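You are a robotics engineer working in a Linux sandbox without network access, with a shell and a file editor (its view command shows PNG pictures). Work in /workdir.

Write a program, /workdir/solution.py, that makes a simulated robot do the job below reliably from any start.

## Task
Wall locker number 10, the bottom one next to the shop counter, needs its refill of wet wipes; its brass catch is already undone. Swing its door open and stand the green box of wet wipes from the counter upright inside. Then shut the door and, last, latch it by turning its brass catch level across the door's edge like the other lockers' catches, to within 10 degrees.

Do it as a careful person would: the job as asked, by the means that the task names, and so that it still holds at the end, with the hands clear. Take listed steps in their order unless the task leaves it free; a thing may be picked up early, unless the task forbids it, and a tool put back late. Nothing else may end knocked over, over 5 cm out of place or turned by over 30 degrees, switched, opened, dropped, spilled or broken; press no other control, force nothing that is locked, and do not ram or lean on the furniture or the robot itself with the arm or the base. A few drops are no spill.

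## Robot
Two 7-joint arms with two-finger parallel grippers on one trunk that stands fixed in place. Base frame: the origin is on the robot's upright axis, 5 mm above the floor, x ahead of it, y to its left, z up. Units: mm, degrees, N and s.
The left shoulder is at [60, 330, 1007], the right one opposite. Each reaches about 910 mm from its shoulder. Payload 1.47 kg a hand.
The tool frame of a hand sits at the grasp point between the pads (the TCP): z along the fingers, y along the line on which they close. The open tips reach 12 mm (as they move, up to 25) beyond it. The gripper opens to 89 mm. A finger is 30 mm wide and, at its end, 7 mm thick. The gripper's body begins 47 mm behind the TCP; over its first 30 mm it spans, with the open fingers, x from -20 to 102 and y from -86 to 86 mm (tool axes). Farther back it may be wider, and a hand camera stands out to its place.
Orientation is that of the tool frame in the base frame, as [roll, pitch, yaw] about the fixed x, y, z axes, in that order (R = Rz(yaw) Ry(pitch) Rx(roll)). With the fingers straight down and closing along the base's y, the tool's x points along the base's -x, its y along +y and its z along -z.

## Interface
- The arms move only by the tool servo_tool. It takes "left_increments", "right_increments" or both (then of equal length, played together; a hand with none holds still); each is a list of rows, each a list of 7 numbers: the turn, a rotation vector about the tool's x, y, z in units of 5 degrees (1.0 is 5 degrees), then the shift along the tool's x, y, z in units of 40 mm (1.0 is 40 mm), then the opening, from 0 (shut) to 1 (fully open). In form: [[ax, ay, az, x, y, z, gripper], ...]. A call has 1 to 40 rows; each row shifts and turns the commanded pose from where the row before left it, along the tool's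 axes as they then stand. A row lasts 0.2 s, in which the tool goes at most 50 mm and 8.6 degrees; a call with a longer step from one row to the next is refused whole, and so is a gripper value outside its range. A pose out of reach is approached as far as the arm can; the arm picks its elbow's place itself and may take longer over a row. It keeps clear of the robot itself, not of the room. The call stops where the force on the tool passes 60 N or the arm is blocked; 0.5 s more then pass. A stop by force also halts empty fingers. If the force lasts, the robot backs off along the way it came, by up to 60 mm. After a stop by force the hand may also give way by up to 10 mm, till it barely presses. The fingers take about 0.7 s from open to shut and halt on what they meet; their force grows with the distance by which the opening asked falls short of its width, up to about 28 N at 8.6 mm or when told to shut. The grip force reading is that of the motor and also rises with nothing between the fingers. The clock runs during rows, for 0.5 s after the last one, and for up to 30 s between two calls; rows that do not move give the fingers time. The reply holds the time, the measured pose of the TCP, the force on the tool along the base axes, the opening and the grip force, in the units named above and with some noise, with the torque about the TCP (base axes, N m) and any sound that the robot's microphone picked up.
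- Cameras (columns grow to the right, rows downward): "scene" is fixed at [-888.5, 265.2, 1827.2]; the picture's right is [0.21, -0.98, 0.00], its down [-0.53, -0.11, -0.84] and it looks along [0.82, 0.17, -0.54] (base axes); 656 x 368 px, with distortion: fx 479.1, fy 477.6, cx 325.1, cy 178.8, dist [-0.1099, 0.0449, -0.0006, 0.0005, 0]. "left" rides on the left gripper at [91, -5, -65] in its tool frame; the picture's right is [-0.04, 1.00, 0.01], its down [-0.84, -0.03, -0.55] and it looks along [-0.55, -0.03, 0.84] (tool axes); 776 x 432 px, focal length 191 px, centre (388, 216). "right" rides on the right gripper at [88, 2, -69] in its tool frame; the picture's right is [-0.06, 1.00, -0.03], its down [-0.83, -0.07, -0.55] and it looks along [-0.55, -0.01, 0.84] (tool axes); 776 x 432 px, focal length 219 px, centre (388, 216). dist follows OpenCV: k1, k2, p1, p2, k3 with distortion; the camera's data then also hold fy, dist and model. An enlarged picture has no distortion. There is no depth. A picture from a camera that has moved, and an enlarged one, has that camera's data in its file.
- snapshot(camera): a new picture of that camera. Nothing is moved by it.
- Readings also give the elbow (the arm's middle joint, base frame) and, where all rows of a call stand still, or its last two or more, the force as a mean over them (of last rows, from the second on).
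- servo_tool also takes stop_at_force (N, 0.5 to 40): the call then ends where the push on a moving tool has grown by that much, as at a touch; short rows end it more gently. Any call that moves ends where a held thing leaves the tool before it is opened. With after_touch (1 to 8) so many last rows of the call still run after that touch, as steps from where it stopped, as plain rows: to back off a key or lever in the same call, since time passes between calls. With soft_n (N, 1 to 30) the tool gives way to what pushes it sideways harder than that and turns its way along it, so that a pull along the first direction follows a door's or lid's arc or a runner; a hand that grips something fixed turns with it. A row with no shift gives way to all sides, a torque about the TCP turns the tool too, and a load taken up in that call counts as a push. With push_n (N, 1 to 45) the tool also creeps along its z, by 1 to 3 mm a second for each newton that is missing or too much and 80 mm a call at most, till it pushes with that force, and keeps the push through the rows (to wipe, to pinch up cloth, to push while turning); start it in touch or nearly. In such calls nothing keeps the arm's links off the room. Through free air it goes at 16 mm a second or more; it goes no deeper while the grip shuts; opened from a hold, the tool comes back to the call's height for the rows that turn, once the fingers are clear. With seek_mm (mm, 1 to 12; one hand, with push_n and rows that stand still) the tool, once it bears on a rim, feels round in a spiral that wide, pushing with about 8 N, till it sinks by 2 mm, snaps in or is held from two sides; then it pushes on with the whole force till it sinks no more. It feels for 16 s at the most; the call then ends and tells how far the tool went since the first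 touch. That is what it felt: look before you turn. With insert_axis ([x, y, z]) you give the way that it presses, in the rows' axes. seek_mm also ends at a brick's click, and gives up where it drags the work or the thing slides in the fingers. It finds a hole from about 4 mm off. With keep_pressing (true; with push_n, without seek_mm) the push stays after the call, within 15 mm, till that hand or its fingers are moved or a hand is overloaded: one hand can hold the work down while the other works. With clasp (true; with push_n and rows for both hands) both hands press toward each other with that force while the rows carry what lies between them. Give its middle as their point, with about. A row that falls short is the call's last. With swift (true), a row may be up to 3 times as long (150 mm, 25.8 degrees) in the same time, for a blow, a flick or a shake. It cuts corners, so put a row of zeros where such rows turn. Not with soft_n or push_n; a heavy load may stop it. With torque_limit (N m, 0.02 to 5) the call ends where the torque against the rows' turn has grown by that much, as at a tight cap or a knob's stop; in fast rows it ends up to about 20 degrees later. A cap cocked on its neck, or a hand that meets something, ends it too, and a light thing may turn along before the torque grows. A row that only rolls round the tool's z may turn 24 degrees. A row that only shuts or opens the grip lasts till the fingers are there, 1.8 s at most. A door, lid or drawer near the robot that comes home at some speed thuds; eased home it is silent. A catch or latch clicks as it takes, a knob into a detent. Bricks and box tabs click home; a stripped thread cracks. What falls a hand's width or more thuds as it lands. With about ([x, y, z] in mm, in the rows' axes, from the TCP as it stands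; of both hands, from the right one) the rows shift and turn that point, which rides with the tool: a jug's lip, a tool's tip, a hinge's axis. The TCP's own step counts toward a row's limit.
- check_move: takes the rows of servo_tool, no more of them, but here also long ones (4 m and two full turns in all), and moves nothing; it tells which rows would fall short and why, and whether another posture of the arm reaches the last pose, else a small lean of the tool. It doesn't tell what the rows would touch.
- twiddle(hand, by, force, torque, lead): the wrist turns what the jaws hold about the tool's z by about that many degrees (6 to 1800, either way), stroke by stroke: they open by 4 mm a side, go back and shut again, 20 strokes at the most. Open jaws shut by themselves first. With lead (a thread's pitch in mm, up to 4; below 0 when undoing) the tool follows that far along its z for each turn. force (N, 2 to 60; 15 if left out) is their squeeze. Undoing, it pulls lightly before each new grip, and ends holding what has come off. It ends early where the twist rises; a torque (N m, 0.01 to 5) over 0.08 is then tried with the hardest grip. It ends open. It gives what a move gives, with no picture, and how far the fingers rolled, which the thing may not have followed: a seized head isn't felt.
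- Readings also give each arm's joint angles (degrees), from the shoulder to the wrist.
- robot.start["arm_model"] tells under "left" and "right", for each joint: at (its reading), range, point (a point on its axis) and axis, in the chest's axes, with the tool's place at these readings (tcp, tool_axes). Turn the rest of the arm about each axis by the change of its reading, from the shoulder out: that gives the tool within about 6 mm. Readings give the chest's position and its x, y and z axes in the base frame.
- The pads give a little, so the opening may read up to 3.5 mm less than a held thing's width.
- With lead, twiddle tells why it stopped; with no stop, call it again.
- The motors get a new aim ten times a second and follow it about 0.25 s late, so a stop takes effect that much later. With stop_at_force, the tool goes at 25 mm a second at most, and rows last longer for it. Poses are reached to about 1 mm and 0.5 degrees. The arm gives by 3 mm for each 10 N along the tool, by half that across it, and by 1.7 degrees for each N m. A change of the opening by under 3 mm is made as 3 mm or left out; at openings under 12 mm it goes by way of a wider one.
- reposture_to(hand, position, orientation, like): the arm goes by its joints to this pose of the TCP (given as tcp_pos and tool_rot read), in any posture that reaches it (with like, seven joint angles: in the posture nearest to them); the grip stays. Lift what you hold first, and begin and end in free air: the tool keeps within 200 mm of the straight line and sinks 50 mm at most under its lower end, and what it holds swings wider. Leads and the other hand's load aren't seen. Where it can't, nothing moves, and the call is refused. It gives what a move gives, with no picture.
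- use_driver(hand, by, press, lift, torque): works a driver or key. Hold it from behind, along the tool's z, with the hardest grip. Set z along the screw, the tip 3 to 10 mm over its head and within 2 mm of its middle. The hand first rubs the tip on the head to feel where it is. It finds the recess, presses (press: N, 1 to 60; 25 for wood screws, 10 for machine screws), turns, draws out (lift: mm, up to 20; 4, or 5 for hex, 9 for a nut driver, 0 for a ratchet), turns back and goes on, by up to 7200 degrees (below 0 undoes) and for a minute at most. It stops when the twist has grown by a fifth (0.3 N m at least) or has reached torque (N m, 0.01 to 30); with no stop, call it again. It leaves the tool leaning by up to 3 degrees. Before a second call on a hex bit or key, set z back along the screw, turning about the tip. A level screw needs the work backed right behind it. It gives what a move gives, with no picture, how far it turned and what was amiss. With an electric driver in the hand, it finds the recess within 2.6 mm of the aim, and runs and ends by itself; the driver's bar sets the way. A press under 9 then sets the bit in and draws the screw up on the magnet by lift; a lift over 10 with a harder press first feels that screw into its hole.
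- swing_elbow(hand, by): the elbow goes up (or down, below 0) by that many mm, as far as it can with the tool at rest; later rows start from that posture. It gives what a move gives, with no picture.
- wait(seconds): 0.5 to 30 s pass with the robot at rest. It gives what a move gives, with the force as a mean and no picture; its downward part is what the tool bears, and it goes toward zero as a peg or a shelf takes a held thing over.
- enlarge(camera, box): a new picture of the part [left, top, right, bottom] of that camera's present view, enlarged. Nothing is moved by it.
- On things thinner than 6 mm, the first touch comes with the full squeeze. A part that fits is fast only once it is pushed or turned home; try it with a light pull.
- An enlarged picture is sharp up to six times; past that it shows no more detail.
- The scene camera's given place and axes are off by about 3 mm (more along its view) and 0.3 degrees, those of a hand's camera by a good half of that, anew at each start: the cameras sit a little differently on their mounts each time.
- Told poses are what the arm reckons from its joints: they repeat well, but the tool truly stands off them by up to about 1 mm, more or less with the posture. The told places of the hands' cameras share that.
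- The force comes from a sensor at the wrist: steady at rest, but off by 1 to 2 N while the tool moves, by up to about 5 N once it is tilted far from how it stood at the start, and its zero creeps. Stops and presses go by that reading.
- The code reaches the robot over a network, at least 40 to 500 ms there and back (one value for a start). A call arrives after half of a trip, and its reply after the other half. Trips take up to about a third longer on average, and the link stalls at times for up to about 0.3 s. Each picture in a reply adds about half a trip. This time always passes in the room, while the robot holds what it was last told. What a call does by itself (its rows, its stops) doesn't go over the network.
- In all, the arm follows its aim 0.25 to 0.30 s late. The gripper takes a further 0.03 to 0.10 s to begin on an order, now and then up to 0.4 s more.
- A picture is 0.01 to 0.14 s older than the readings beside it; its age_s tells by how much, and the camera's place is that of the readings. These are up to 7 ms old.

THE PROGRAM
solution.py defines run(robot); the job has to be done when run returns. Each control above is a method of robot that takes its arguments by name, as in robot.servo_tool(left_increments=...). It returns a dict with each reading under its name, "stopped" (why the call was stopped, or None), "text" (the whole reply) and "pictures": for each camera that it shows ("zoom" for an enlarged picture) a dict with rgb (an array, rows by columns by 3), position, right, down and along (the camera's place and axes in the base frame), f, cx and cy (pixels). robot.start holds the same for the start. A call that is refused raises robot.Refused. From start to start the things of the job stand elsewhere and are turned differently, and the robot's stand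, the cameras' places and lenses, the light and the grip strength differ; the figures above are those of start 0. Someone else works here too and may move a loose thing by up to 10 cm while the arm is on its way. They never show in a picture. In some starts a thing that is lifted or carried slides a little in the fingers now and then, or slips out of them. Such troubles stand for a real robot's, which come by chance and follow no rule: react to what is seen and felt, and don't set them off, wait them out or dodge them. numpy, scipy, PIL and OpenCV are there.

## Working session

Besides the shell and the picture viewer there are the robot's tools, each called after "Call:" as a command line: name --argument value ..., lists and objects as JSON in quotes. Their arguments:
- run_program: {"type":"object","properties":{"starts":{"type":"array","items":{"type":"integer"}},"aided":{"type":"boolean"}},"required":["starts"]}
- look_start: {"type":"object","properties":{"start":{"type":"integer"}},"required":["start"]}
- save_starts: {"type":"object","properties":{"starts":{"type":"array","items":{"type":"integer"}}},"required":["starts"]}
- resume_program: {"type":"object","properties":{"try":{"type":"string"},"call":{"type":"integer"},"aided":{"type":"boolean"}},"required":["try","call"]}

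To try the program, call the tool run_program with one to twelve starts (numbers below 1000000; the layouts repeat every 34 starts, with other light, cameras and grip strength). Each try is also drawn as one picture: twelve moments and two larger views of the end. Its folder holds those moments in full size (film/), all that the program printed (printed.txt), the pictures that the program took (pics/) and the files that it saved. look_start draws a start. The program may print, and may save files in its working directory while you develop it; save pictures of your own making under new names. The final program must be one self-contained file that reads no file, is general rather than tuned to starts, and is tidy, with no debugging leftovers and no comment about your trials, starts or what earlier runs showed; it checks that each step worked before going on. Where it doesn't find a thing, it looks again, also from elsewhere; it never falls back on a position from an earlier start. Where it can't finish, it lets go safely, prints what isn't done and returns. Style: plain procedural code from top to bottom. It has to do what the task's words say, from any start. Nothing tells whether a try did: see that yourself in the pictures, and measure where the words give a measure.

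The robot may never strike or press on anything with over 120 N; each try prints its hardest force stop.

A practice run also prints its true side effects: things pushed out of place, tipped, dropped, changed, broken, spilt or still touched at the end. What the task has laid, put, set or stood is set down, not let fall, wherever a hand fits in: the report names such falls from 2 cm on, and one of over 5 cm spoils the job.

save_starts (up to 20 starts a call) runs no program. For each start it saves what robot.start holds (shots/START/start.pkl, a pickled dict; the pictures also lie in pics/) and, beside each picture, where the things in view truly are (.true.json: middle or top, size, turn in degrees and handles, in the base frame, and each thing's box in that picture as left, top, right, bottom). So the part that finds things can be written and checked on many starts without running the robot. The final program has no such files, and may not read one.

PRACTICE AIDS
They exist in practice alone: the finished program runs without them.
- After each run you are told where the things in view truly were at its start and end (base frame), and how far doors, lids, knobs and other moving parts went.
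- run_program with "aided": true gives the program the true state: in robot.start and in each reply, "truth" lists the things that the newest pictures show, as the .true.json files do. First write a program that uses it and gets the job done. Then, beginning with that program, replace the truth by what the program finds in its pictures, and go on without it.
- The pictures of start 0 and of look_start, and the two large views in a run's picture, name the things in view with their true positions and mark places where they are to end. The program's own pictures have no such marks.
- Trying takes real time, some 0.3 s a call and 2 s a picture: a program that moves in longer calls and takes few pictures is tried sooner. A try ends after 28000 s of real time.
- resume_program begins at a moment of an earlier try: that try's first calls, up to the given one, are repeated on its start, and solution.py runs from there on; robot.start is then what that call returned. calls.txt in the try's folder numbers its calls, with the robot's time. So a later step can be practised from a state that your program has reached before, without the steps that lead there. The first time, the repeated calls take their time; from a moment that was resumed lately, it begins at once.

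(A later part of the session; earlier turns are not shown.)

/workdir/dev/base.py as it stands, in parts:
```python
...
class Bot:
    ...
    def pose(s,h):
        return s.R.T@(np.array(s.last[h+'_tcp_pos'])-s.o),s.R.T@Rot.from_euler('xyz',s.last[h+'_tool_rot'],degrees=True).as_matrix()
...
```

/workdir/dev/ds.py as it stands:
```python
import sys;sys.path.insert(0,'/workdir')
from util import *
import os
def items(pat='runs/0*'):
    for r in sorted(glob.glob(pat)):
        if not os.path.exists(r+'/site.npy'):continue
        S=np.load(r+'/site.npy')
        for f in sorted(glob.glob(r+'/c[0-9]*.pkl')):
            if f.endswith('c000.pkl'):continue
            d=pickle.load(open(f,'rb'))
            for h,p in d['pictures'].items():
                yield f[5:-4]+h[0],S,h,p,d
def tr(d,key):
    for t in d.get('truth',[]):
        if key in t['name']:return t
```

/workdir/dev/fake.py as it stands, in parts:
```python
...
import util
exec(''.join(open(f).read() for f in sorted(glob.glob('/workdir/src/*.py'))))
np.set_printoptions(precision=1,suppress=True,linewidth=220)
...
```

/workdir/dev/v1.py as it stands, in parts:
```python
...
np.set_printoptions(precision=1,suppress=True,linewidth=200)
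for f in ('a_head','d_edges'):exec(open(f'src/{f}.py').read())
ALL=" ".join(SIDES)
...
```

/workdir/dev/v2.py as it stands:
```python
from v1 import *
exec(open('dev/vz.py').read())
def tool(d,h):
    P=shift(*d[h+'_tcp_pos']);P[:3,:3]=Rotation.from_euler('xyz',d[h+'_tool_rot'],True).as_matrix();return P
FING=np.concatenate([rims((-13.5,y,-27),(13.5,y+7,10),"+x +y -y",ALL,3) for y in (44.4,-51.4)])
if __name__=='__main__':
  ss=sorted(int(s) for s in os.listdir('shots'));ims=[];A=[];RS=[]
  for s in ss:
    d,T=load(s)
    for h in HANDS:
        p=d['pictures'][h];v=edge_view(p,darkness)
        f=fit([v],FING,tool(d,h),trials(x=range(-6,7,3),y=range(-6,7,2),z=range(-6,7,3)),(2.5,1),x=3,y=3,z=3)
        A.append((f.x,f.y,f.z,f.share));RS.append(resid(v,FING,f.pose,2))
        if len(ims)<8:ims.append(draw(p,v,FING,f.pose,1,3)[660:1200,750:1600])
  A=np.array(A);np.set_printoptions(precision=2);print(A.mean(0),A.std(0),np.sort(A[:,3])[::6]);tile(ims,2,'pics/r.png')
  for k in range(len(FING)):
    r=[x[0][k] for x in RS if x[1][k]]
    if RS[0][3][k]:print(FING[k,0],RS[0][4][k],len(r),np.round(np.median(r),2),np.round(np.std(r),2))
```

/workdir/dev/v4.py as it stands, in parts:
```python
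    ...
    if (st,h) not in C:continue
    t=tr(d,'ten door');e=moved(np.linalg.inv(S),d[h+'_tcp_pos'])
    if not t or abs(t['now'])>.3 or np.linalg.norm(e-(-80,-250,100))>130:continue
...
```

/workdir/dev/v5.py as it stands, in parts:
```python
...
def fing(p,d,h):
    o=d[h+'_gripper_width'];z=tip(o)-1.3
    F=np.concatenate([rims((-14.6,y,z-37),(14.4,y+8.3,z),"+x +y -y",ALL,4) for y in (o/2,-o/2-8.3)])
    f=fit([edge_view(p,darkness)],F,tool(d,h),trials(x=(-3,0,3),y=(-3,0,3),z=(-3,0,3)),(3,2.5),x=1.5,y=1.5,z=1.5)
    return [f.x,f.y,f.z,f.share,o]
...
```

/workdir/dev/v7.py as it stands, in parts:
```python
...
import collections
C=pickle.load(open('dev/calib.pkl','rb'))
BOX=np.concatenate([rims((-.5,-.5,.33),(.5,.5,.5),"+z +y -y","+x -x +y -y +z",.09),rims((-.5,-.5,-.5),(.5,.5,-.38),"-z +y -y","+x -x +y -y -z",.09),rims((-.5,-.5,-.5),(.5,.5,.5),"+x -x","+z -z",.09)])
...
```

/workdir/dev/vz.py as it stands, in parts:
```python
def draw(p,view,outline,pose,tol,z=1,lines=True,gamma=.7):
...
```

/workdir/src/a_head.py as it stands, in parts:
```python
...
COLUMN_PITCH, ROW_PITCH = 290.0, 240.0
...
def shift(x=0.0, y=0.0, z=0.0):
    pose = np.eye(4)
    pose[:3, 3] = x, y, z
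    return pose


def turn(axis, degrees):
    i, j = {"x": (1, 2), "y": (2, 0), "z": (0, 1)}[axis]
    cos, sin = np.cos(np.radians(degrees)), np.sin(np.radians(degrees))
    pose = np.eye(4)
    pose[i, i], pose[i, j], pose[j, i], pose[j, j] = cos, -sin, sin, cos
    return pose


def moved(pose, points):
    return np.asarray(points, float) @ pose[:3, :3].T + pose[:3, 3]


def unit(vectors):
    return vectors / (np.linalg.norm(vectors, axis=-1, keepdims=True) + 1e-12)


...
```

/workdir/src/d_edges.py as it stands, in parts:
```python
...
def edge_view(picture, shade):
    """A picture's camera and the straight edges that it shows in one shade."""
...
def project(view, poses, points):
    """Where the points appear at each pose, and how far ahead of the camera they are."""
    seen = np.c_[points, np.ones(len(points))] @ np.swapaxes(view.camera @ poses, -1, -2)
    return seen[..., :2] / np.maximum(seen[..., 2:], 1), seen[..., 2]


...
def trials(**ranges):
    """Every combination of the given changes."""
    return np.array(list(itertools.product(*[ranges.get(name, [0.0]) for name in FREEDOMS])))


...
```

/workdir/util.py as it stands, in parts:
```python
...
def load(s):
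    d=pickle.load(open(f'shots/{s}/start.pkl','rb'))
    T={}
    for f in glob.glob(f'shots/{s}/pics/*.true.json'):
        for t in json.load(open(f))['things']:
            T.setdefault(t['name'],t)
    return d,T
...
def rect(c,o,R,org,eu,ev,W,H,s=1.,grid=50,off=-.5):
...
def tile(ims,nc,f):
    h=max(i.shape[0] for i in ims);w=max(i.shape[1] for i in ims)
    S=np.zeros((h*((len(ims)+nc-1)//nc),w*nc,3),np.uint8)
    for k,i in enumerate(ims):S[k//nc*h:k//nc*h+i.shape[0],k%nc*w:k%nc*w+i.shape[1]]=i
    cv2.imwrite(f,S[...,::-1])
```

View /workdir/pics/r.png

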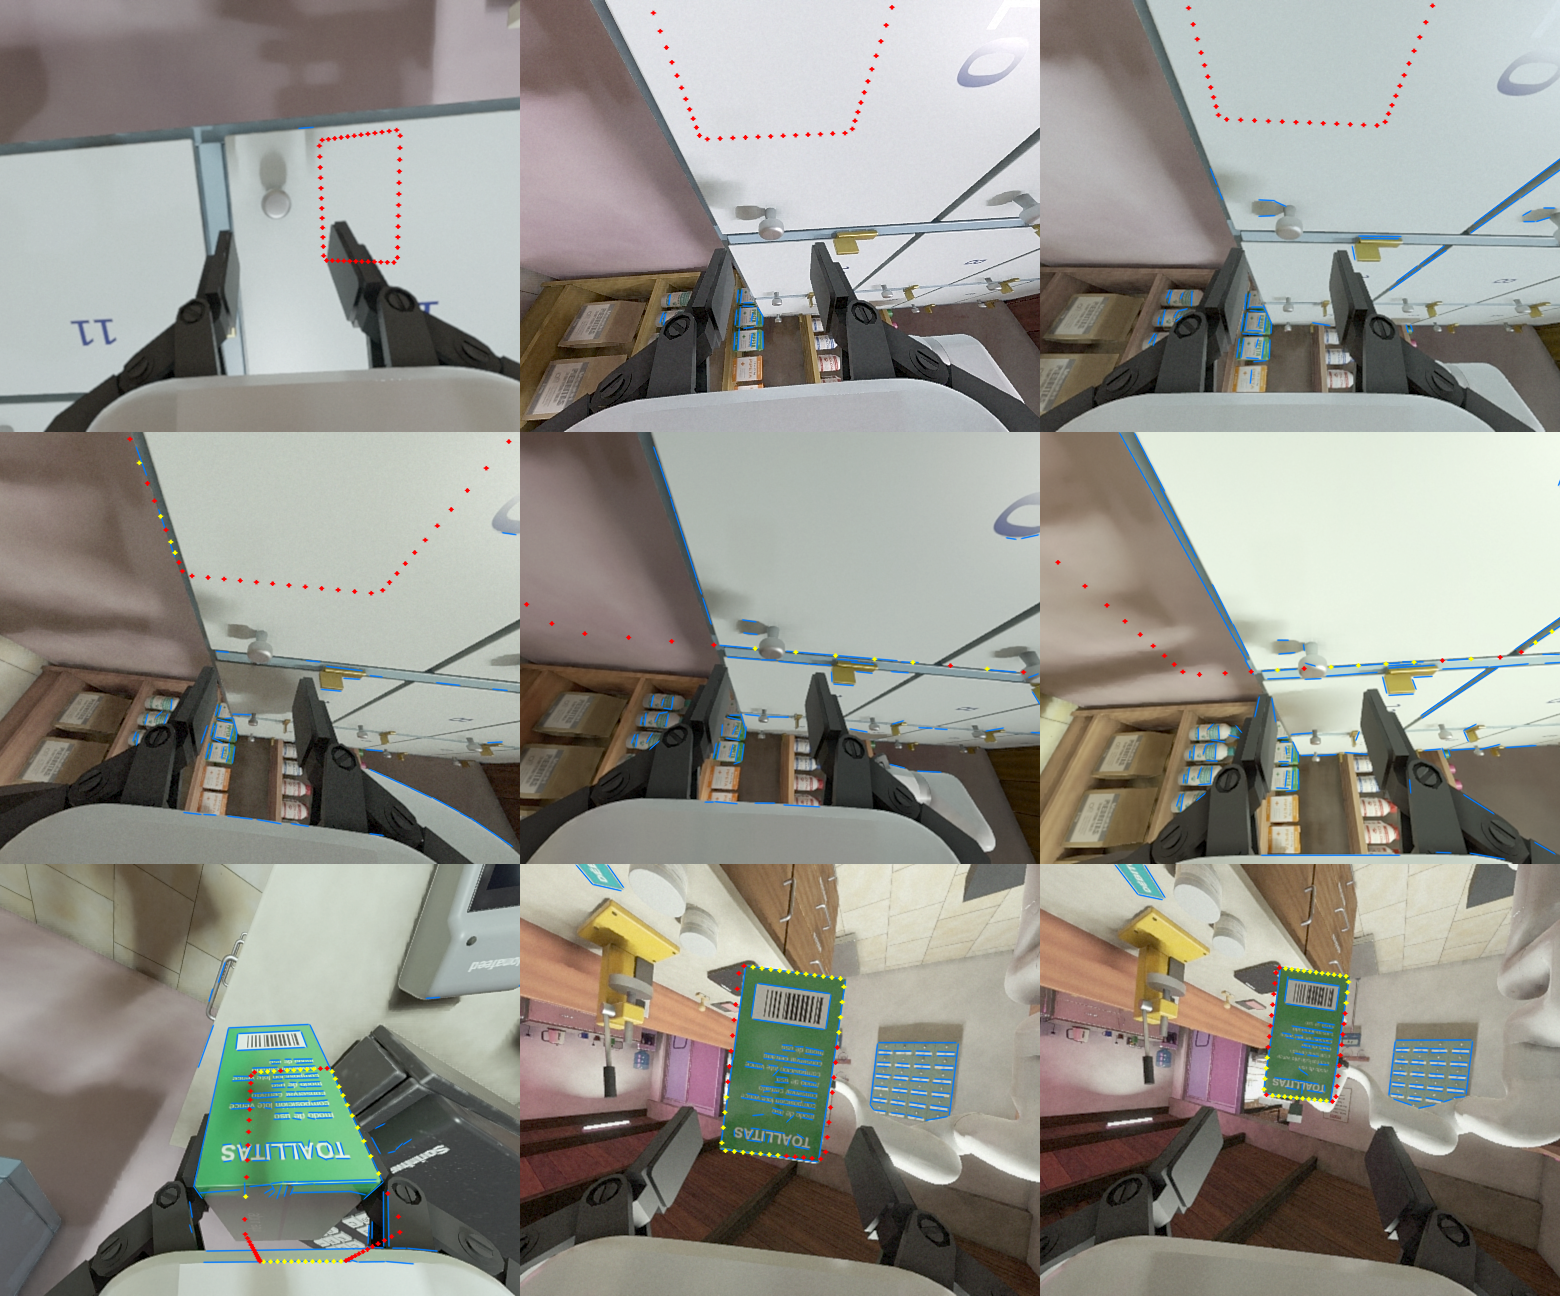

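```bash
cd /workdir && cat >> dev/v7.py <<'EOF'
def item(name):
    run,c=name.split('/');d=pickle.load(open(f'runs/{run}/{c[:4]}.pkl','rb'));h={'l':'left','r':'right','s':'scene','z':'zoom'}[c[4]];p=d['pictures'][h];st=run.split('start')[1]
    if (st,h) in C:p=dict(p,position=p['position']-tool(d,h)[:3,:3]@C[st,h])
    return np.load(f'runs/{run}/site.npy'),h,p,d
def crop(im,u,z,r):
    return cv2.getRectSubPix(im,(2*r,2*r),(float(int(u[0]*z))+.5,float(int(u[1]*z))+.5))
EOF
cat > dev/v8.py <<'EOF'
from v7 import *
ims=[]
for name in sys.argv[1:]:
    S,h,p,d=item(name);B=tr(d,'wipes');P=shift(*B['centre'])@turn('z',B['yaw']);v=edge_view(p,greenness);sh=np.diag([*B['size'],1])
    f=fit([v],BOX,P,trials(x=range(-105,106,14),y=range(-105,106,14),yaw=(-12,-4,4,12)),(12,1.5),sh,x=50,y=50,z=2,yaw=10,length=.7,thickness=.7)
    u=project(v,P[None],np.zeros((1,3)))[0][0,0];z=3
    g=dict(p,rgb=np.repeat(v.image[...,None],3,2))
    ims+=[crop(draw(p,v,BOX,f.pose,1.5,z,False),u,z,270),crop(draw(p,v,BOX,P@sh,1.5,z,False),u,z,270),crop(draw(g,v,BOX,P@sh,1.5,z,gamma=1),u,z,270)]
tile(ims,3,'pics/r.png')
EOF
python dev/v8.py 015_start12/c021l 011_start8/c024r 015_start8/c007r
```

```text
(no output)
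```

View /workdir/pics/r.png

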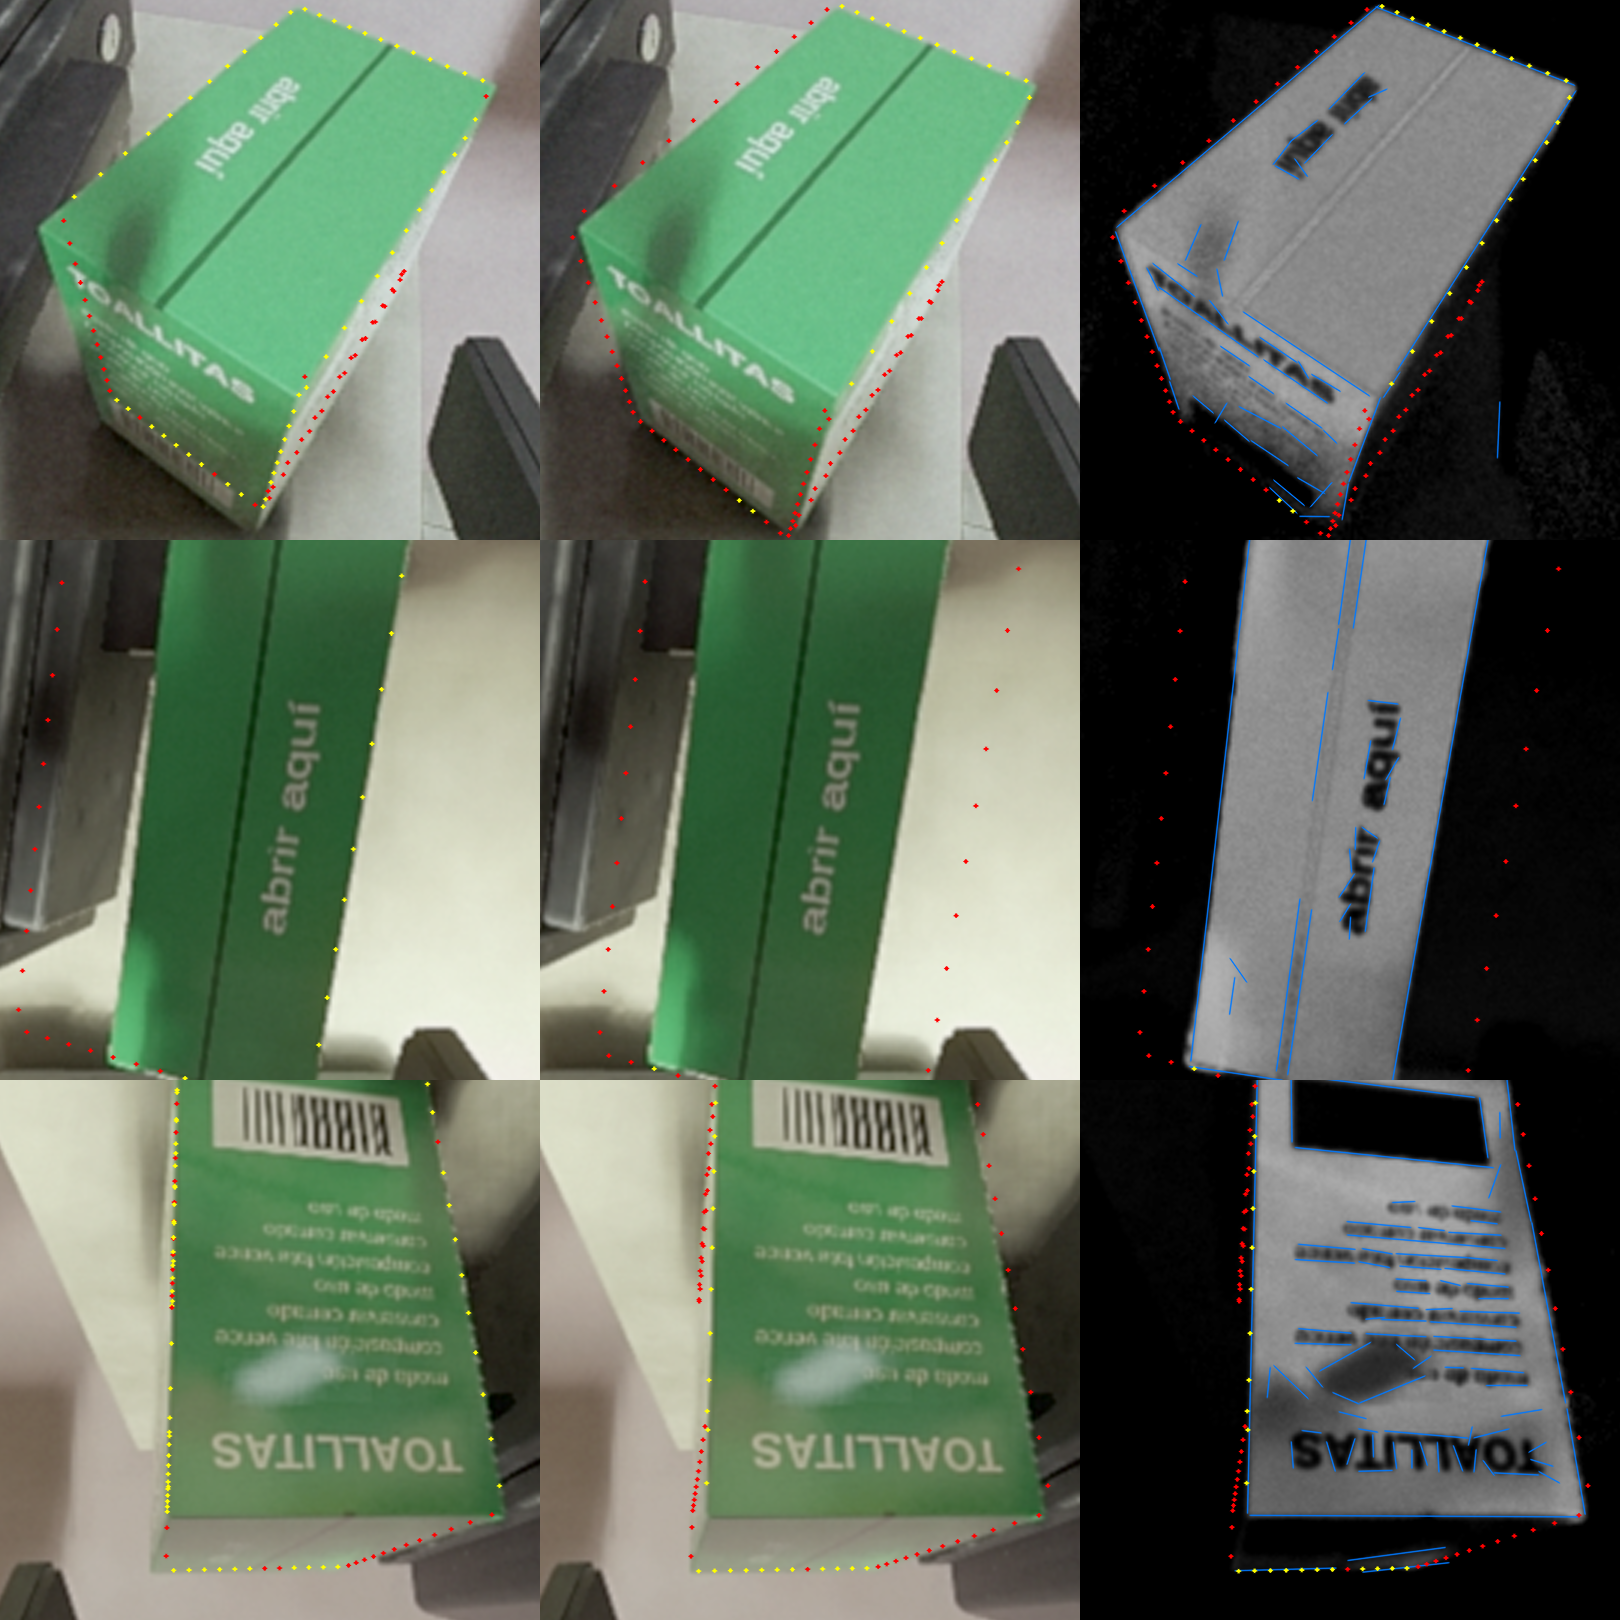

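```bash
cd /workdir && cat > dev/v9.py <<'EOF'
from v7 import *
ims=[];seen=collections.Counter()
for name,S,h,p,d in items():
    st=name.split('/')[0].split('start')[1];B=tr(d,'wipes')
    if (st,h) not in C or not B or B['tilt']>1 or name.startswith('011_start8'):continue
    S,h,p,d=item(name);P=shift(*B['centre'])@turn('z',B['yaw']);L,t,H=B['size'];e=moved(np.linalg.inv(P),p['position']);sg=np.sign(e[0]);q=e-(sg*L/2,0,0)
    u=globals()['project'](edge_view(p,greenness),P[None],np.zeros((1,3)))[0][0,0]
    if q[0]*sg/np.linalg.norm(q)<.6 or np.linalg.norm(q)>220 or seen[st]>1 or not 50<u[1]<350 or (tr(d,'ten door') or {'now':0})['now']<1 and d.get('state',{}).get('stowed'):continue
    seen[st]+=1;im=rect(p,P[:3,3],P[:3,:3],(sg*L/2,-.6*t,.6*H),(0,t/100,0),(0,0,-H/100),120,120,3.3,grid=0)
    for g in range(0,120,10):im[::4,int(g*3.3)]=(255,0,0);im[int(g*3.3),::4]=(255,0,0)
    cv2.putText(im,f'{st} {L} {t}',(3,15),0,.5,(255,255,0));ims.append(im)
tile(ims[:15],5,'pics/r.png')
EOF
python dev/v9.py
```

```text
(no output)
```

View /workdir/pics/r.png

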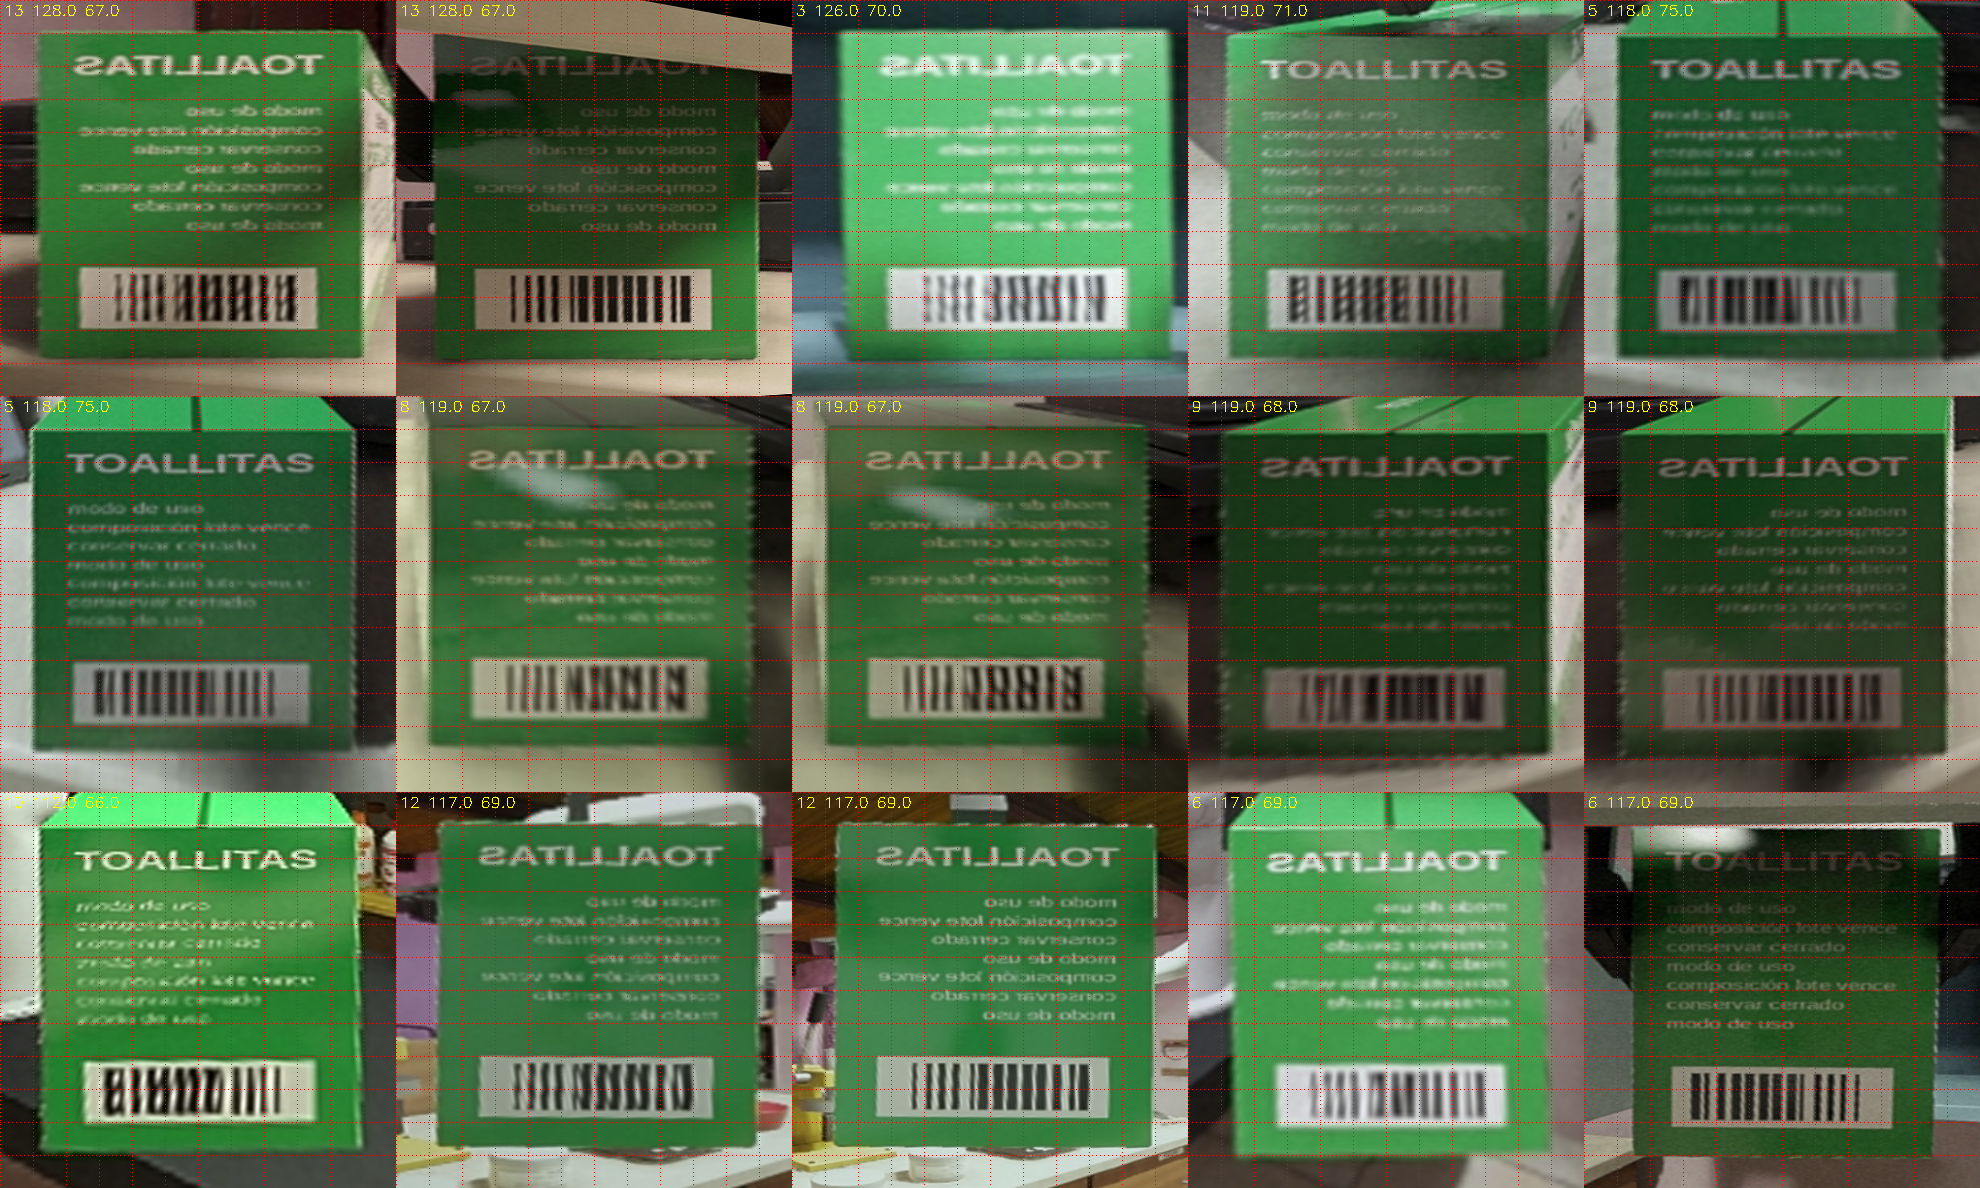

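```bash
cd /workdir && cp src/d_edges.py dev/d_old.py && sed -i "s#for f in ('a_head','d_edges'):exec(open(f'src/{f}.py').read())#exec(open('src/a_head.py').read());exec(open('dev/d_old.py').read())#" dev/v1.py && cat > src/d_edges.py <<'EOF'
# ---------------------------------------------------------------- fitting outlines to pictures

SIDES = dict(zip(("+x", "+y", "+z", "-x", "-y", "-z"), np.r_[np.eye(3), -np.eye(3)]))
FREEDOMS = ("x", "y", "z", "roll", "pitch", "yaw", "length", "thickness")
HEADING_SCALE = 40  # pixels of distance that count as much as a radian between two edges


def paleness(red, green, blue):
    return np.minimum(red, green)


def darkness(red, green, blue):
    return 255 - (red + green + blue) / 2


def greenness(red, green, blue):
    shade = 500 * (green - np.maximum(red, blue)) / (green + 60)
    return cv2.morphologyEx(shade, cv2.MORPH_CLOSE, np.ones((5, 5)))  # closes up small print


def brassiness(red, green, blue):
    return 300 * (np.minimum(red, green) - blue) / (green + 60)


def edge_view(picture, shade):
    """A picture's camera and the straight edges that it shows in one shade."""
    lens = np.array([[picture["f"], 0, picture["cx"] - 0.5],
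                     [0, picture.get("fy", picture["f"]), picture["cy"] - 0.5], [0, 0, 1]])
    axes = np.array([picture[name] for name in ("right", "down", "along")])
    image = np.clip(shade(*np.moveaxis(picture["rgb"].astype(float), 2, 0)), 0, 255)
    if picture.get("dist") is not None:
        image = cv2.undistort(image, lens, np.array(picture["dist"], float))
    found = cv2.createLineSegmentDetector().detect(image.astype(np.uint8))[0]
    lines = np.reshape([] if found is None else found, (-1, 2, 2)).astype(float)
    lines = lines[np.linalg.norm(lines[:, 1] - lines[:, 0], axis=1) > 6]
    dots = [np.full((1, 4), 1e4)]
    for first, last in lines:
        heading = HEADING_SCALE * unit(last - first)
        dots.append(np.linspace([*first, *heading], [*last, *heading],
                                int(np.linalg.norm(last - first)) + 1))
    return SimpleNamespace(camera=lens @ np.c_[axes, -axes @ picture["position"]], lines=lines,
                           eye=np.r_[picture["position"], 1], focal=picture["f"], image=image,
                           edges=cKDTree(np.concatenate(dots)))


def rims(low, high, faces, spacing, alike=""):
    """Short pieces of the rims of a block's faces: place, extent, own face and neighbouring face.

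    A piece shows when its own face does, unless its neighbour looks alike and shows too.
    """
    middle, half, pieces = np.add(low, high) / 2, np.subtract(high, low) / 2, []
    for face, beside in itertools.product(faces.split(), SIDES):
        along = np.cross(SIDES[face], SIDES[beside]) * half
        count = int(np.ceil(2 * np.linalg.norm(along) / spacing))
        corner = middle + (SIDES[face] + SIDES[beside]) * half - along
        pieces += [(corner + along * (2 * k + 1) / count, 2 * along / count, SIDES[face],
                    SIDES[beside] * (beside in alike)) for k in range(count)]
    return np.array(pieces)


def outline_of(shade, *parts, grazing=0.0):
    """Rims that stand out in a shade. A face seen flatter than grazing (a sine) doesn't show."""
    places, extents, faces, neighbours = np.concatenate(parts).transpose(1, 0, 2)
    return SimpleNamespace(shade=shade, places=places, extents=extents, faces=faces,
                           neighbours=neighbours, grazing=grazing)


def project(view, poses, points):
    """Where the points appear at each pose, and how far ahead of the camera they are."""
    seen = np.c_[points, np.ones(len(points))] @ np.swapaxes(view.camera @ poses, -1, -2)
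    return seen[..., :2] / np.maximum(seen[..., 2:], 1), seen[..., 2]


def match(view, outline, poses, tolerance):
    """Pair the outline's pieces with edges up to that many mm away.

    Gives, for each pose and piece, its weight, how well it is matched, and the edge's dot.
    """
    spots, depth = project(view, poses, outline.places)
    strokes = project(view, poses, outline.places + outline.extents / 2)[0] - spots
    sight = unit((np.linalg.inv(poses) @ view.eye)[:, None, :3] - outline.places)
    shown = (((sight * outline.faces).sum(-1) > outline.grazing)
             & ((sight * outline.neighbours).sum(-1) <= 1.5 * outline.grazing) & (depth > 20)
             & ((spots > 2) & (spots < np.array(view.image.shape[::-1]) - 3)).all(-1))
    radius = np.clip(tolerance * view.focal / np.maximum(depth, 20), 2, 40)
    nearest = np.zeros(shown.shape, int)
    nearest[shown] = view.edges.query(np.c_[spots[shown], HEADING_SCALE * unit(strokes[shown])],
                                      distance_upper_bound=radius[shown].max(initial=0) + 12)[1]
    dots = view.edges.data[nearest % view.edges.n]
    miss = (((dots[..., :2] - spots) ** 2).sum(-1) / radius ** 2
            + ((dots[..., 2:] / HEADING_SCALE - unit(strokes)) ** 2).sum(-1) / 0.25 ** 2)
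    return shown * np.sqrt(np.linalg.norm(strokes, axis=-1)), np.maximum(1 - miss, 0) ** 2, dots


def varied(frame, shape, changes):
    """Poses of a thing that sits in the frame with that shape, after each row of changes."""
    motions = np.tile(np.eye(4), (len(changes), 1, 1))
    motions[:, :3, :3] = Rotation.from_rotvec(np.radians(changes[:, 3:6])).as_matrix()
    motions[:, :3, 3] = changes[:, :3]
    poses = frame @ motions @ shape
    poses[:, :3, :3] *= 1 + changes[:, None, [6, 7, 6]] / 100
    return poses


def trials(**ranges):
    """Every combination of the given changes."""
    return np.array(list(itertools.product(*[ranges.get(name, [0.0]) for name in FREEDOMS])))


def agreement(views, outline, poses, tolerance):
    """For each pose, a score and the share of the outline in view that is matched."""
    pairs = [match(view, outline, poses, tolerance) for view in views]
    shown = sum(weight.sum(1) for weight, _, _ in pairs)
    found = sum((weight * good).sum(1) for weight, good, _ in pairs)
    return found - 0.2 * shown, found / (shown + 10)


def fit(pictures, outline, frame, guesses, tolerances, shape=np.eye(4), **spreads):
    """Find the pose at which an outline agrees best with the pictures.

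    The best few guesses are refined by least squares while the tolerance shrinks.
    The spreads tell how far each freedom is expected to change, in mm, degrees or percent.
    """
    views = [edge_view(picture, outline.shade) for picture in pictures]
    spread = np.array([spreads.get(name, 1e-6) for name in FREEDOMS])
    scores = [agreement(views, outline, varied(frame, shape, part), tolerances[0])[0]
              for part in np.array_split(guesses, len(guesses) // 500 + 1)]
    changes = guesses[np.argsort(-np.concatenate(scores))[:30]]
    for tolerance in np.pad(np.geomspace(*tolerances, 10), (0, 4), "edge"):
        poses = varied(frame, shape, changes)
        probes = np.array([varied(frame, shape, changes + step / 100) for step in np.diag(spread)])
        stiffness, pull = np.eye(8), -changes / spread
        for view in views:
            weight, good, dots = match(view, outline, poses, tolerance)
            across = unit(dots[..., [3, 2]] * (1, -1)) * np.sqrt(weight * good / 4)[..., None]
            spots = project(view, poses, outline.places)[0]
            rates = 100 * ((project(view, probes, outline.places)[0] - spots) * across).sum(-1)
            stiffness = stiffness + np.einsum("ikn,jkn->kij", rates, rates)
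            pull = pull + np.einsum("ikn,kn->ki", rates, ((dots[..., :2] - spots) * across).sum(-1))
        changes = changes + spread * np.linalg.solve(stiffness, pull[..., None])[..., 0]
    poses = varied(frame, shape, changes)
    scores, shares = agreement(views, outline, poses, tolerances[1])
    best = np.argmax(scores - ((changes / spread) ** 2).sum(1) / 2)
    return SimpleNamespace(pose=poses[best], share=shares[best], score=scores[best],
                           **dict(zip(FREEDOMS, changes[best])))


EOF
cat > src/e_shapes.py <<'EOF'
# ---------------------------------------------------------------- what things look like

def door_rims(column, row, spacing):
    hinge = np.array([0, -COLUMN_PITCH * column, ROW_PITCH * row])
    return rims(hinge + (0.5, -264.2, -3.4), hinge + (12, -0.6, 225.4), "-x", spacing)


EVERY_SIDE = " ".join(SIDES)
FINGERS = outline_of(darkness, *[rims((-14.6, y, -26.3), (14.4, y + 8.3, 10.8), "+x +y -y", 4,
                                      EVERY_SIDE) for y in (44.4, -52.7)])
ALL_DOORS = outline_of(paleness, *[door_rims(*place, 45) for place in np.ndindex(3, 3)])
OTHER_DOORS = outline_of(paleness, *[door_rims(*place, 20) for place in np.ndindex(3, 3)][1:])
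DOOR_TEN = outline_of(paleness, door_rims(0, 0, 12))
BRASS_CATCH = outline_of(
    brassiness,
    rims((-4.5, -10, -7), (-0.5, 37, 7), "-x +y -y +z -z", 3, EVERY_SIDE),    # bar
    rims((-29, -12, -3), (-8, 12, 3), "-x +y -y +z -z", 3, EVERY_SIDE))       # fin
WIPES_BOX = outline_of(  # in shares of the box's size
    greenness,
    rims((-0.49, -0.49, 0.32), (0.49, 0.49, 0.49), "+z +y -y", 0.09, "+x -x +y -y +z"),
    rims((-0.49, -0.49, -0.49), (0.49, 0.49, -0.37), "-z +y -y", 0.09, "+x -x +y -y -z"),
    rims((-0.49, -0.49, -0.49), (0.49, 0.49, 0.49), "+x -x", 0.09, "+z -z"),
    rims((-0.49, 0.358, -0.404), (0.49, -0.358, -0.223), "+x -x", 0.09),  # bar code, inside out
    grazing=0.2)


EOF
cat > dev/w0.py <<'EOF'
from ds import *
import time,collections
uproject=project
np.set_printoptions(precision=1,suppress=True,linewidth=200)
for f in sorted(glob.glob('src/*.py')):exec(open(f).read())
C=pickle.load(open('dev/calib.pkl','rb'))
def tool(d,h):
    P=shift(*d[h+'_tcp_pos']);P[:3,:3]=Rotation.from_euler('xyz',d[h+'_tool_rot'],True).as_matrix();return P
def fixed(name,h,p,d):
    st=name.split('/')[0].split('start')[1]
    off=C.get((st,h))
    m=(d.get('state') or {}).get('mounts')
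    if m and h in m:off=np.array(m[h].offset)
    return p if off is None else dict(p,position=p['position']-tool(d,h)[:3,:3]@off)
def item(name):
    run,c=name.split('/');d=pickle.load(open(f'runs/{run}/{c[:4]}.pkl','rb'));h={'l':'left','r':'right','s':'scene','z':'zoom'}[c[4]]
    return np.load(f'runs/{run}/site.npy'),h,fixed(name,h,d['pictures'][h],d),d
def crop(im,u,z,r):
    return cv2.getRectSubPix(im,(2*r,2*r),(float(int(u[0]*z))+.5,float(int(u[1]*z))+.5))
def draw(p,outline,pose,tol,z=1,lines=True,gamma=.7,r=0,at=(0,0,0)):
    view=edge_view(p,outline.shade);rgb=p['rgb']
    if p.get('dist') is not None:rgb=cv2.undistort(rgb,np.array([[p['f'],0,p['cx']-.5],[0,p['fy'],p['cy']-.5],[0,0,1]]),np.array(p['dist']))
    im=cv2.resize((255*(rgb/255)**gamma).astype(np.uint8),None,fx=z,fy=z,interpolation=cv2.INTER_CUBIC)
    q=lambda u:tuple(int(v) for v in np.round(((u+.5)*z-.5)*16))
    if lines:
        for a,b in view.lines:cv2.line(im,q(a),q(b),(0,120,255),1,16,4)
    w,g,_=match(view,outline,pose[None],tol)
    u=project(view,pose[None],outline.places)[0][0]
    for k in np.flatnonzero(w[0]):cv2.circle(im,q(u[k]),28,(255,255,0) if g[0,k]>.3 else (255,0,0),-1,16,4)
    return crop(im,project(view,pose[None],np.array([at]))[0][0,0],z,r) if r else im
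def resid(p,outline,pose,tol):
    view=edge_view(p,outline.shade);w,g,dots=match(view,outline,pose[None],tol)
    u=project(view,pose[None],outline.places)[0][0]
    out=unit(np.cross(outline.extents,outline.faces))
    v=project(view,pose[None],outline.places+out/np.linalg.norm(pose[:3,:3],axis=0))[0][0]-u
    n=unit(dots[0][:,[3,2]]*(1,-1))
    return ((dots[0][:,:2]-u)*n).sum(1)/((v*n).sum(1)+1e-9),(w[0]>0)&(g[0]>.2),np.abs((v*n).sum(1)),w[0]>0,out
def report(RS,outline,fold=(),least=.5):
    out=RS[0][4];key=[]
    for o,q,f in zip(out.copy(),outline.places.copy(),outline.faces.copy()):
        for a in fold:
            if q[a]<0:o[a]*=-1;q[a]*=-1;f[a]*=-1
        key.append((tuple(f+0),round(abs(f)@q,3),tuple(o.round()+0),round(abs(o)@q,3)))
    for k in sorted(set(key)):
        sel=np.array([q==k for q in key]);r=np.concatenate([x[0][x[1]&sel&(x[2]>least)] for x in RS]);n=sum((x[3]&sel&(x[2]>least)).sum() for x in RS)
        if len(r):print(np.array(k[0]),k[1],np.array(k[2]),k[3],len(r),n,np.percentile(r,[10,50,90]))
EOF
cat > dev/w1.py <<'EOF'
from w0 import *
ims=[];A=[];N=collections.Counter();RS=[]
for name,S,h,p,d in items():
    run=name.split('/')[0];st=run.split('start')[1];B=tr(d,'wipes')
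    if (st,h) not in C or not B or B['tilt']>0 or run=='011_start8' or max(d['left_grip_force'],d['right_grip_force'])>2 or d[h+'_gripper_width']<85:continue
    p=fixed(name,h,p,d);P=shift(*B['centre'])@turn('z',B['yaw']);dist=np.linalg.norm(P[:3,3]-d[h+'_tcp_pos'])
    N[run]+=1
    if dist>260 or N[run]>4:continue
    f=fit([p],WIPES_BOX,P,trials(x=range(-105,106,14),y=range(-105,106,14),yaw=(-12,-4,4,12)),(12,2),np.diag([*B['size'],1]),x=50,y=50,z=2,yaw=10,length=.7,thickness=.7)
    a=[f.x,f.y,f.z,f.yaw,f.length,f.thickness,f.share];A.append(a);RS.append(resid(p,WIPES_BOX,f.pose,4))
    ims.append((f.share,name,np.array(a[:6]),dist,B['tilt'],draw(p,WIPES_BOX,f.pose,2,1.5,r=220)))
A=np.array(A);print(len(A),A.mean(0),A.std(0),abs(A).max(0));print(np.sort(A[:,6]*100)[::5])
ims.sort(key=lambda x:x[0])
for i in ims[:8]+[i for i in ims if abs(i[2][:4]).max()>3]:print('%.2f'%i[0],*i[1:5])
tile([i[-1] for i in ims[:8]],4,'pics/r.png');report(RS,WIPES_BOX,(0,1),.3)
EOF
python dev/w1.py
```

```text
61 [-0.4  0.4  1.6 -0.1  0.3  0.   0.8] [1.3 0.9 0.6 0.4 0.3 0.4 0.1] [4.9 3.3 2.9 1.2 1.2 1.2 0.9]
[46.  59.5 68.2 71.3 73.8 76.4 78.2 81.3 82.4 83.5 85.2 86.5 89.1]
0.46 015_start12/c012l [ 2.   3.   2.2 -0.4  0.2  0.4] 164.1144113111338 0
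0.52 015_start9/c008r [-0.8 -1.2  0.4 -1.2  0.   0. ] 140.25123885370854 0
0.58 012_start8/c011r [-0.5 -0.5  2.2 -0.2 -0.   0.7] 186.28263472476445 0
0.58 013_start8/c011r [-0.6 -0.5  2.2 -0.1 -0.   0.7] 186.28263472476445 0
0.58 013_start42/c008r [-0.4  0.9  1.4 -0.2 -0.2  0.6] 186.35847176879298 0
0.59 015_start9/c059r [-2.4  1.1  0.7 -0.2  0.   0.1] 140.50757986671036 0
0.60 018_start9/c008r [-2.2  0.7  1.5  0.3  0.   0.2] 139.70014316384933 0
0.60 006_start4/c053l [-0.6 -0.8  1.4 -0.7  0.4  0.1] 240.69734107380575 0
0.82 011_start3/c087l [-4.8  3.3  1.1 -0.2 -0.  -0. ] 147.80115019850155 0
0.84 018_start12/c135r [-4.9 -0.   0.7  0.5 -0.1  0.1] 144.38008865491116 0
[0. 0. 1.] 0.49 [0. 1. 0.] 0.49 1040 1055 [-0.2  0.1  0.5]
[0. 0. 1.] 0.49 [1. 0. 0.] 0.49 610 650 [-0.3  0.   0.6]
[0. 1. 0.] 0.49 [ 0.  0. -1.] -0.49 4 4 [-0.1  0.   0.1]
[0. 1. 0.] 0.49 [ 0.  0. -1.] 0.32 30 33 [-0.4  0.1  0.5]
[0. 1. 0.] 0.49 [0. 0. 1.] -0.37 7 9 [-1.  -0.2  0.6]
[0. 1. 0.] 0.49 [0. 0. 1.] 0.49 3 31 [-0.4  0.   0.4]
[0. 1. 0.] 0.49 [1. 0. 0.] 0.49 4 6 [-0.5 -0.1  0.3]
[1. 0. 0.] 0.49 [ 0. -1.  0.] 0.358 156 243 [-1.1 -0.4  0.3]
[1. 0. 0.] 0.49 [ 0.  0. -1.] -0.49 286 286 [-0.3  0.2  1.2]
[1. 0. 0.] 0.49 [ 0.  0. -1.] -0.223 224 228 [-1.2 -0.6 -0.2]
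[1. 0. 0.] 0.49 [0. 0. 1.] -0.404 216 216 [-1.9 -0.7  0.1]
[1. 0. 0.] 0.49 [0. 0. 1.] 0.49 81 147 [-0.2 -0.   0.3]
[1. 0. 0.] 0.49 [0. 1. 0.] 0.49 907 926 [-0.6 -0.1  0.3]
```

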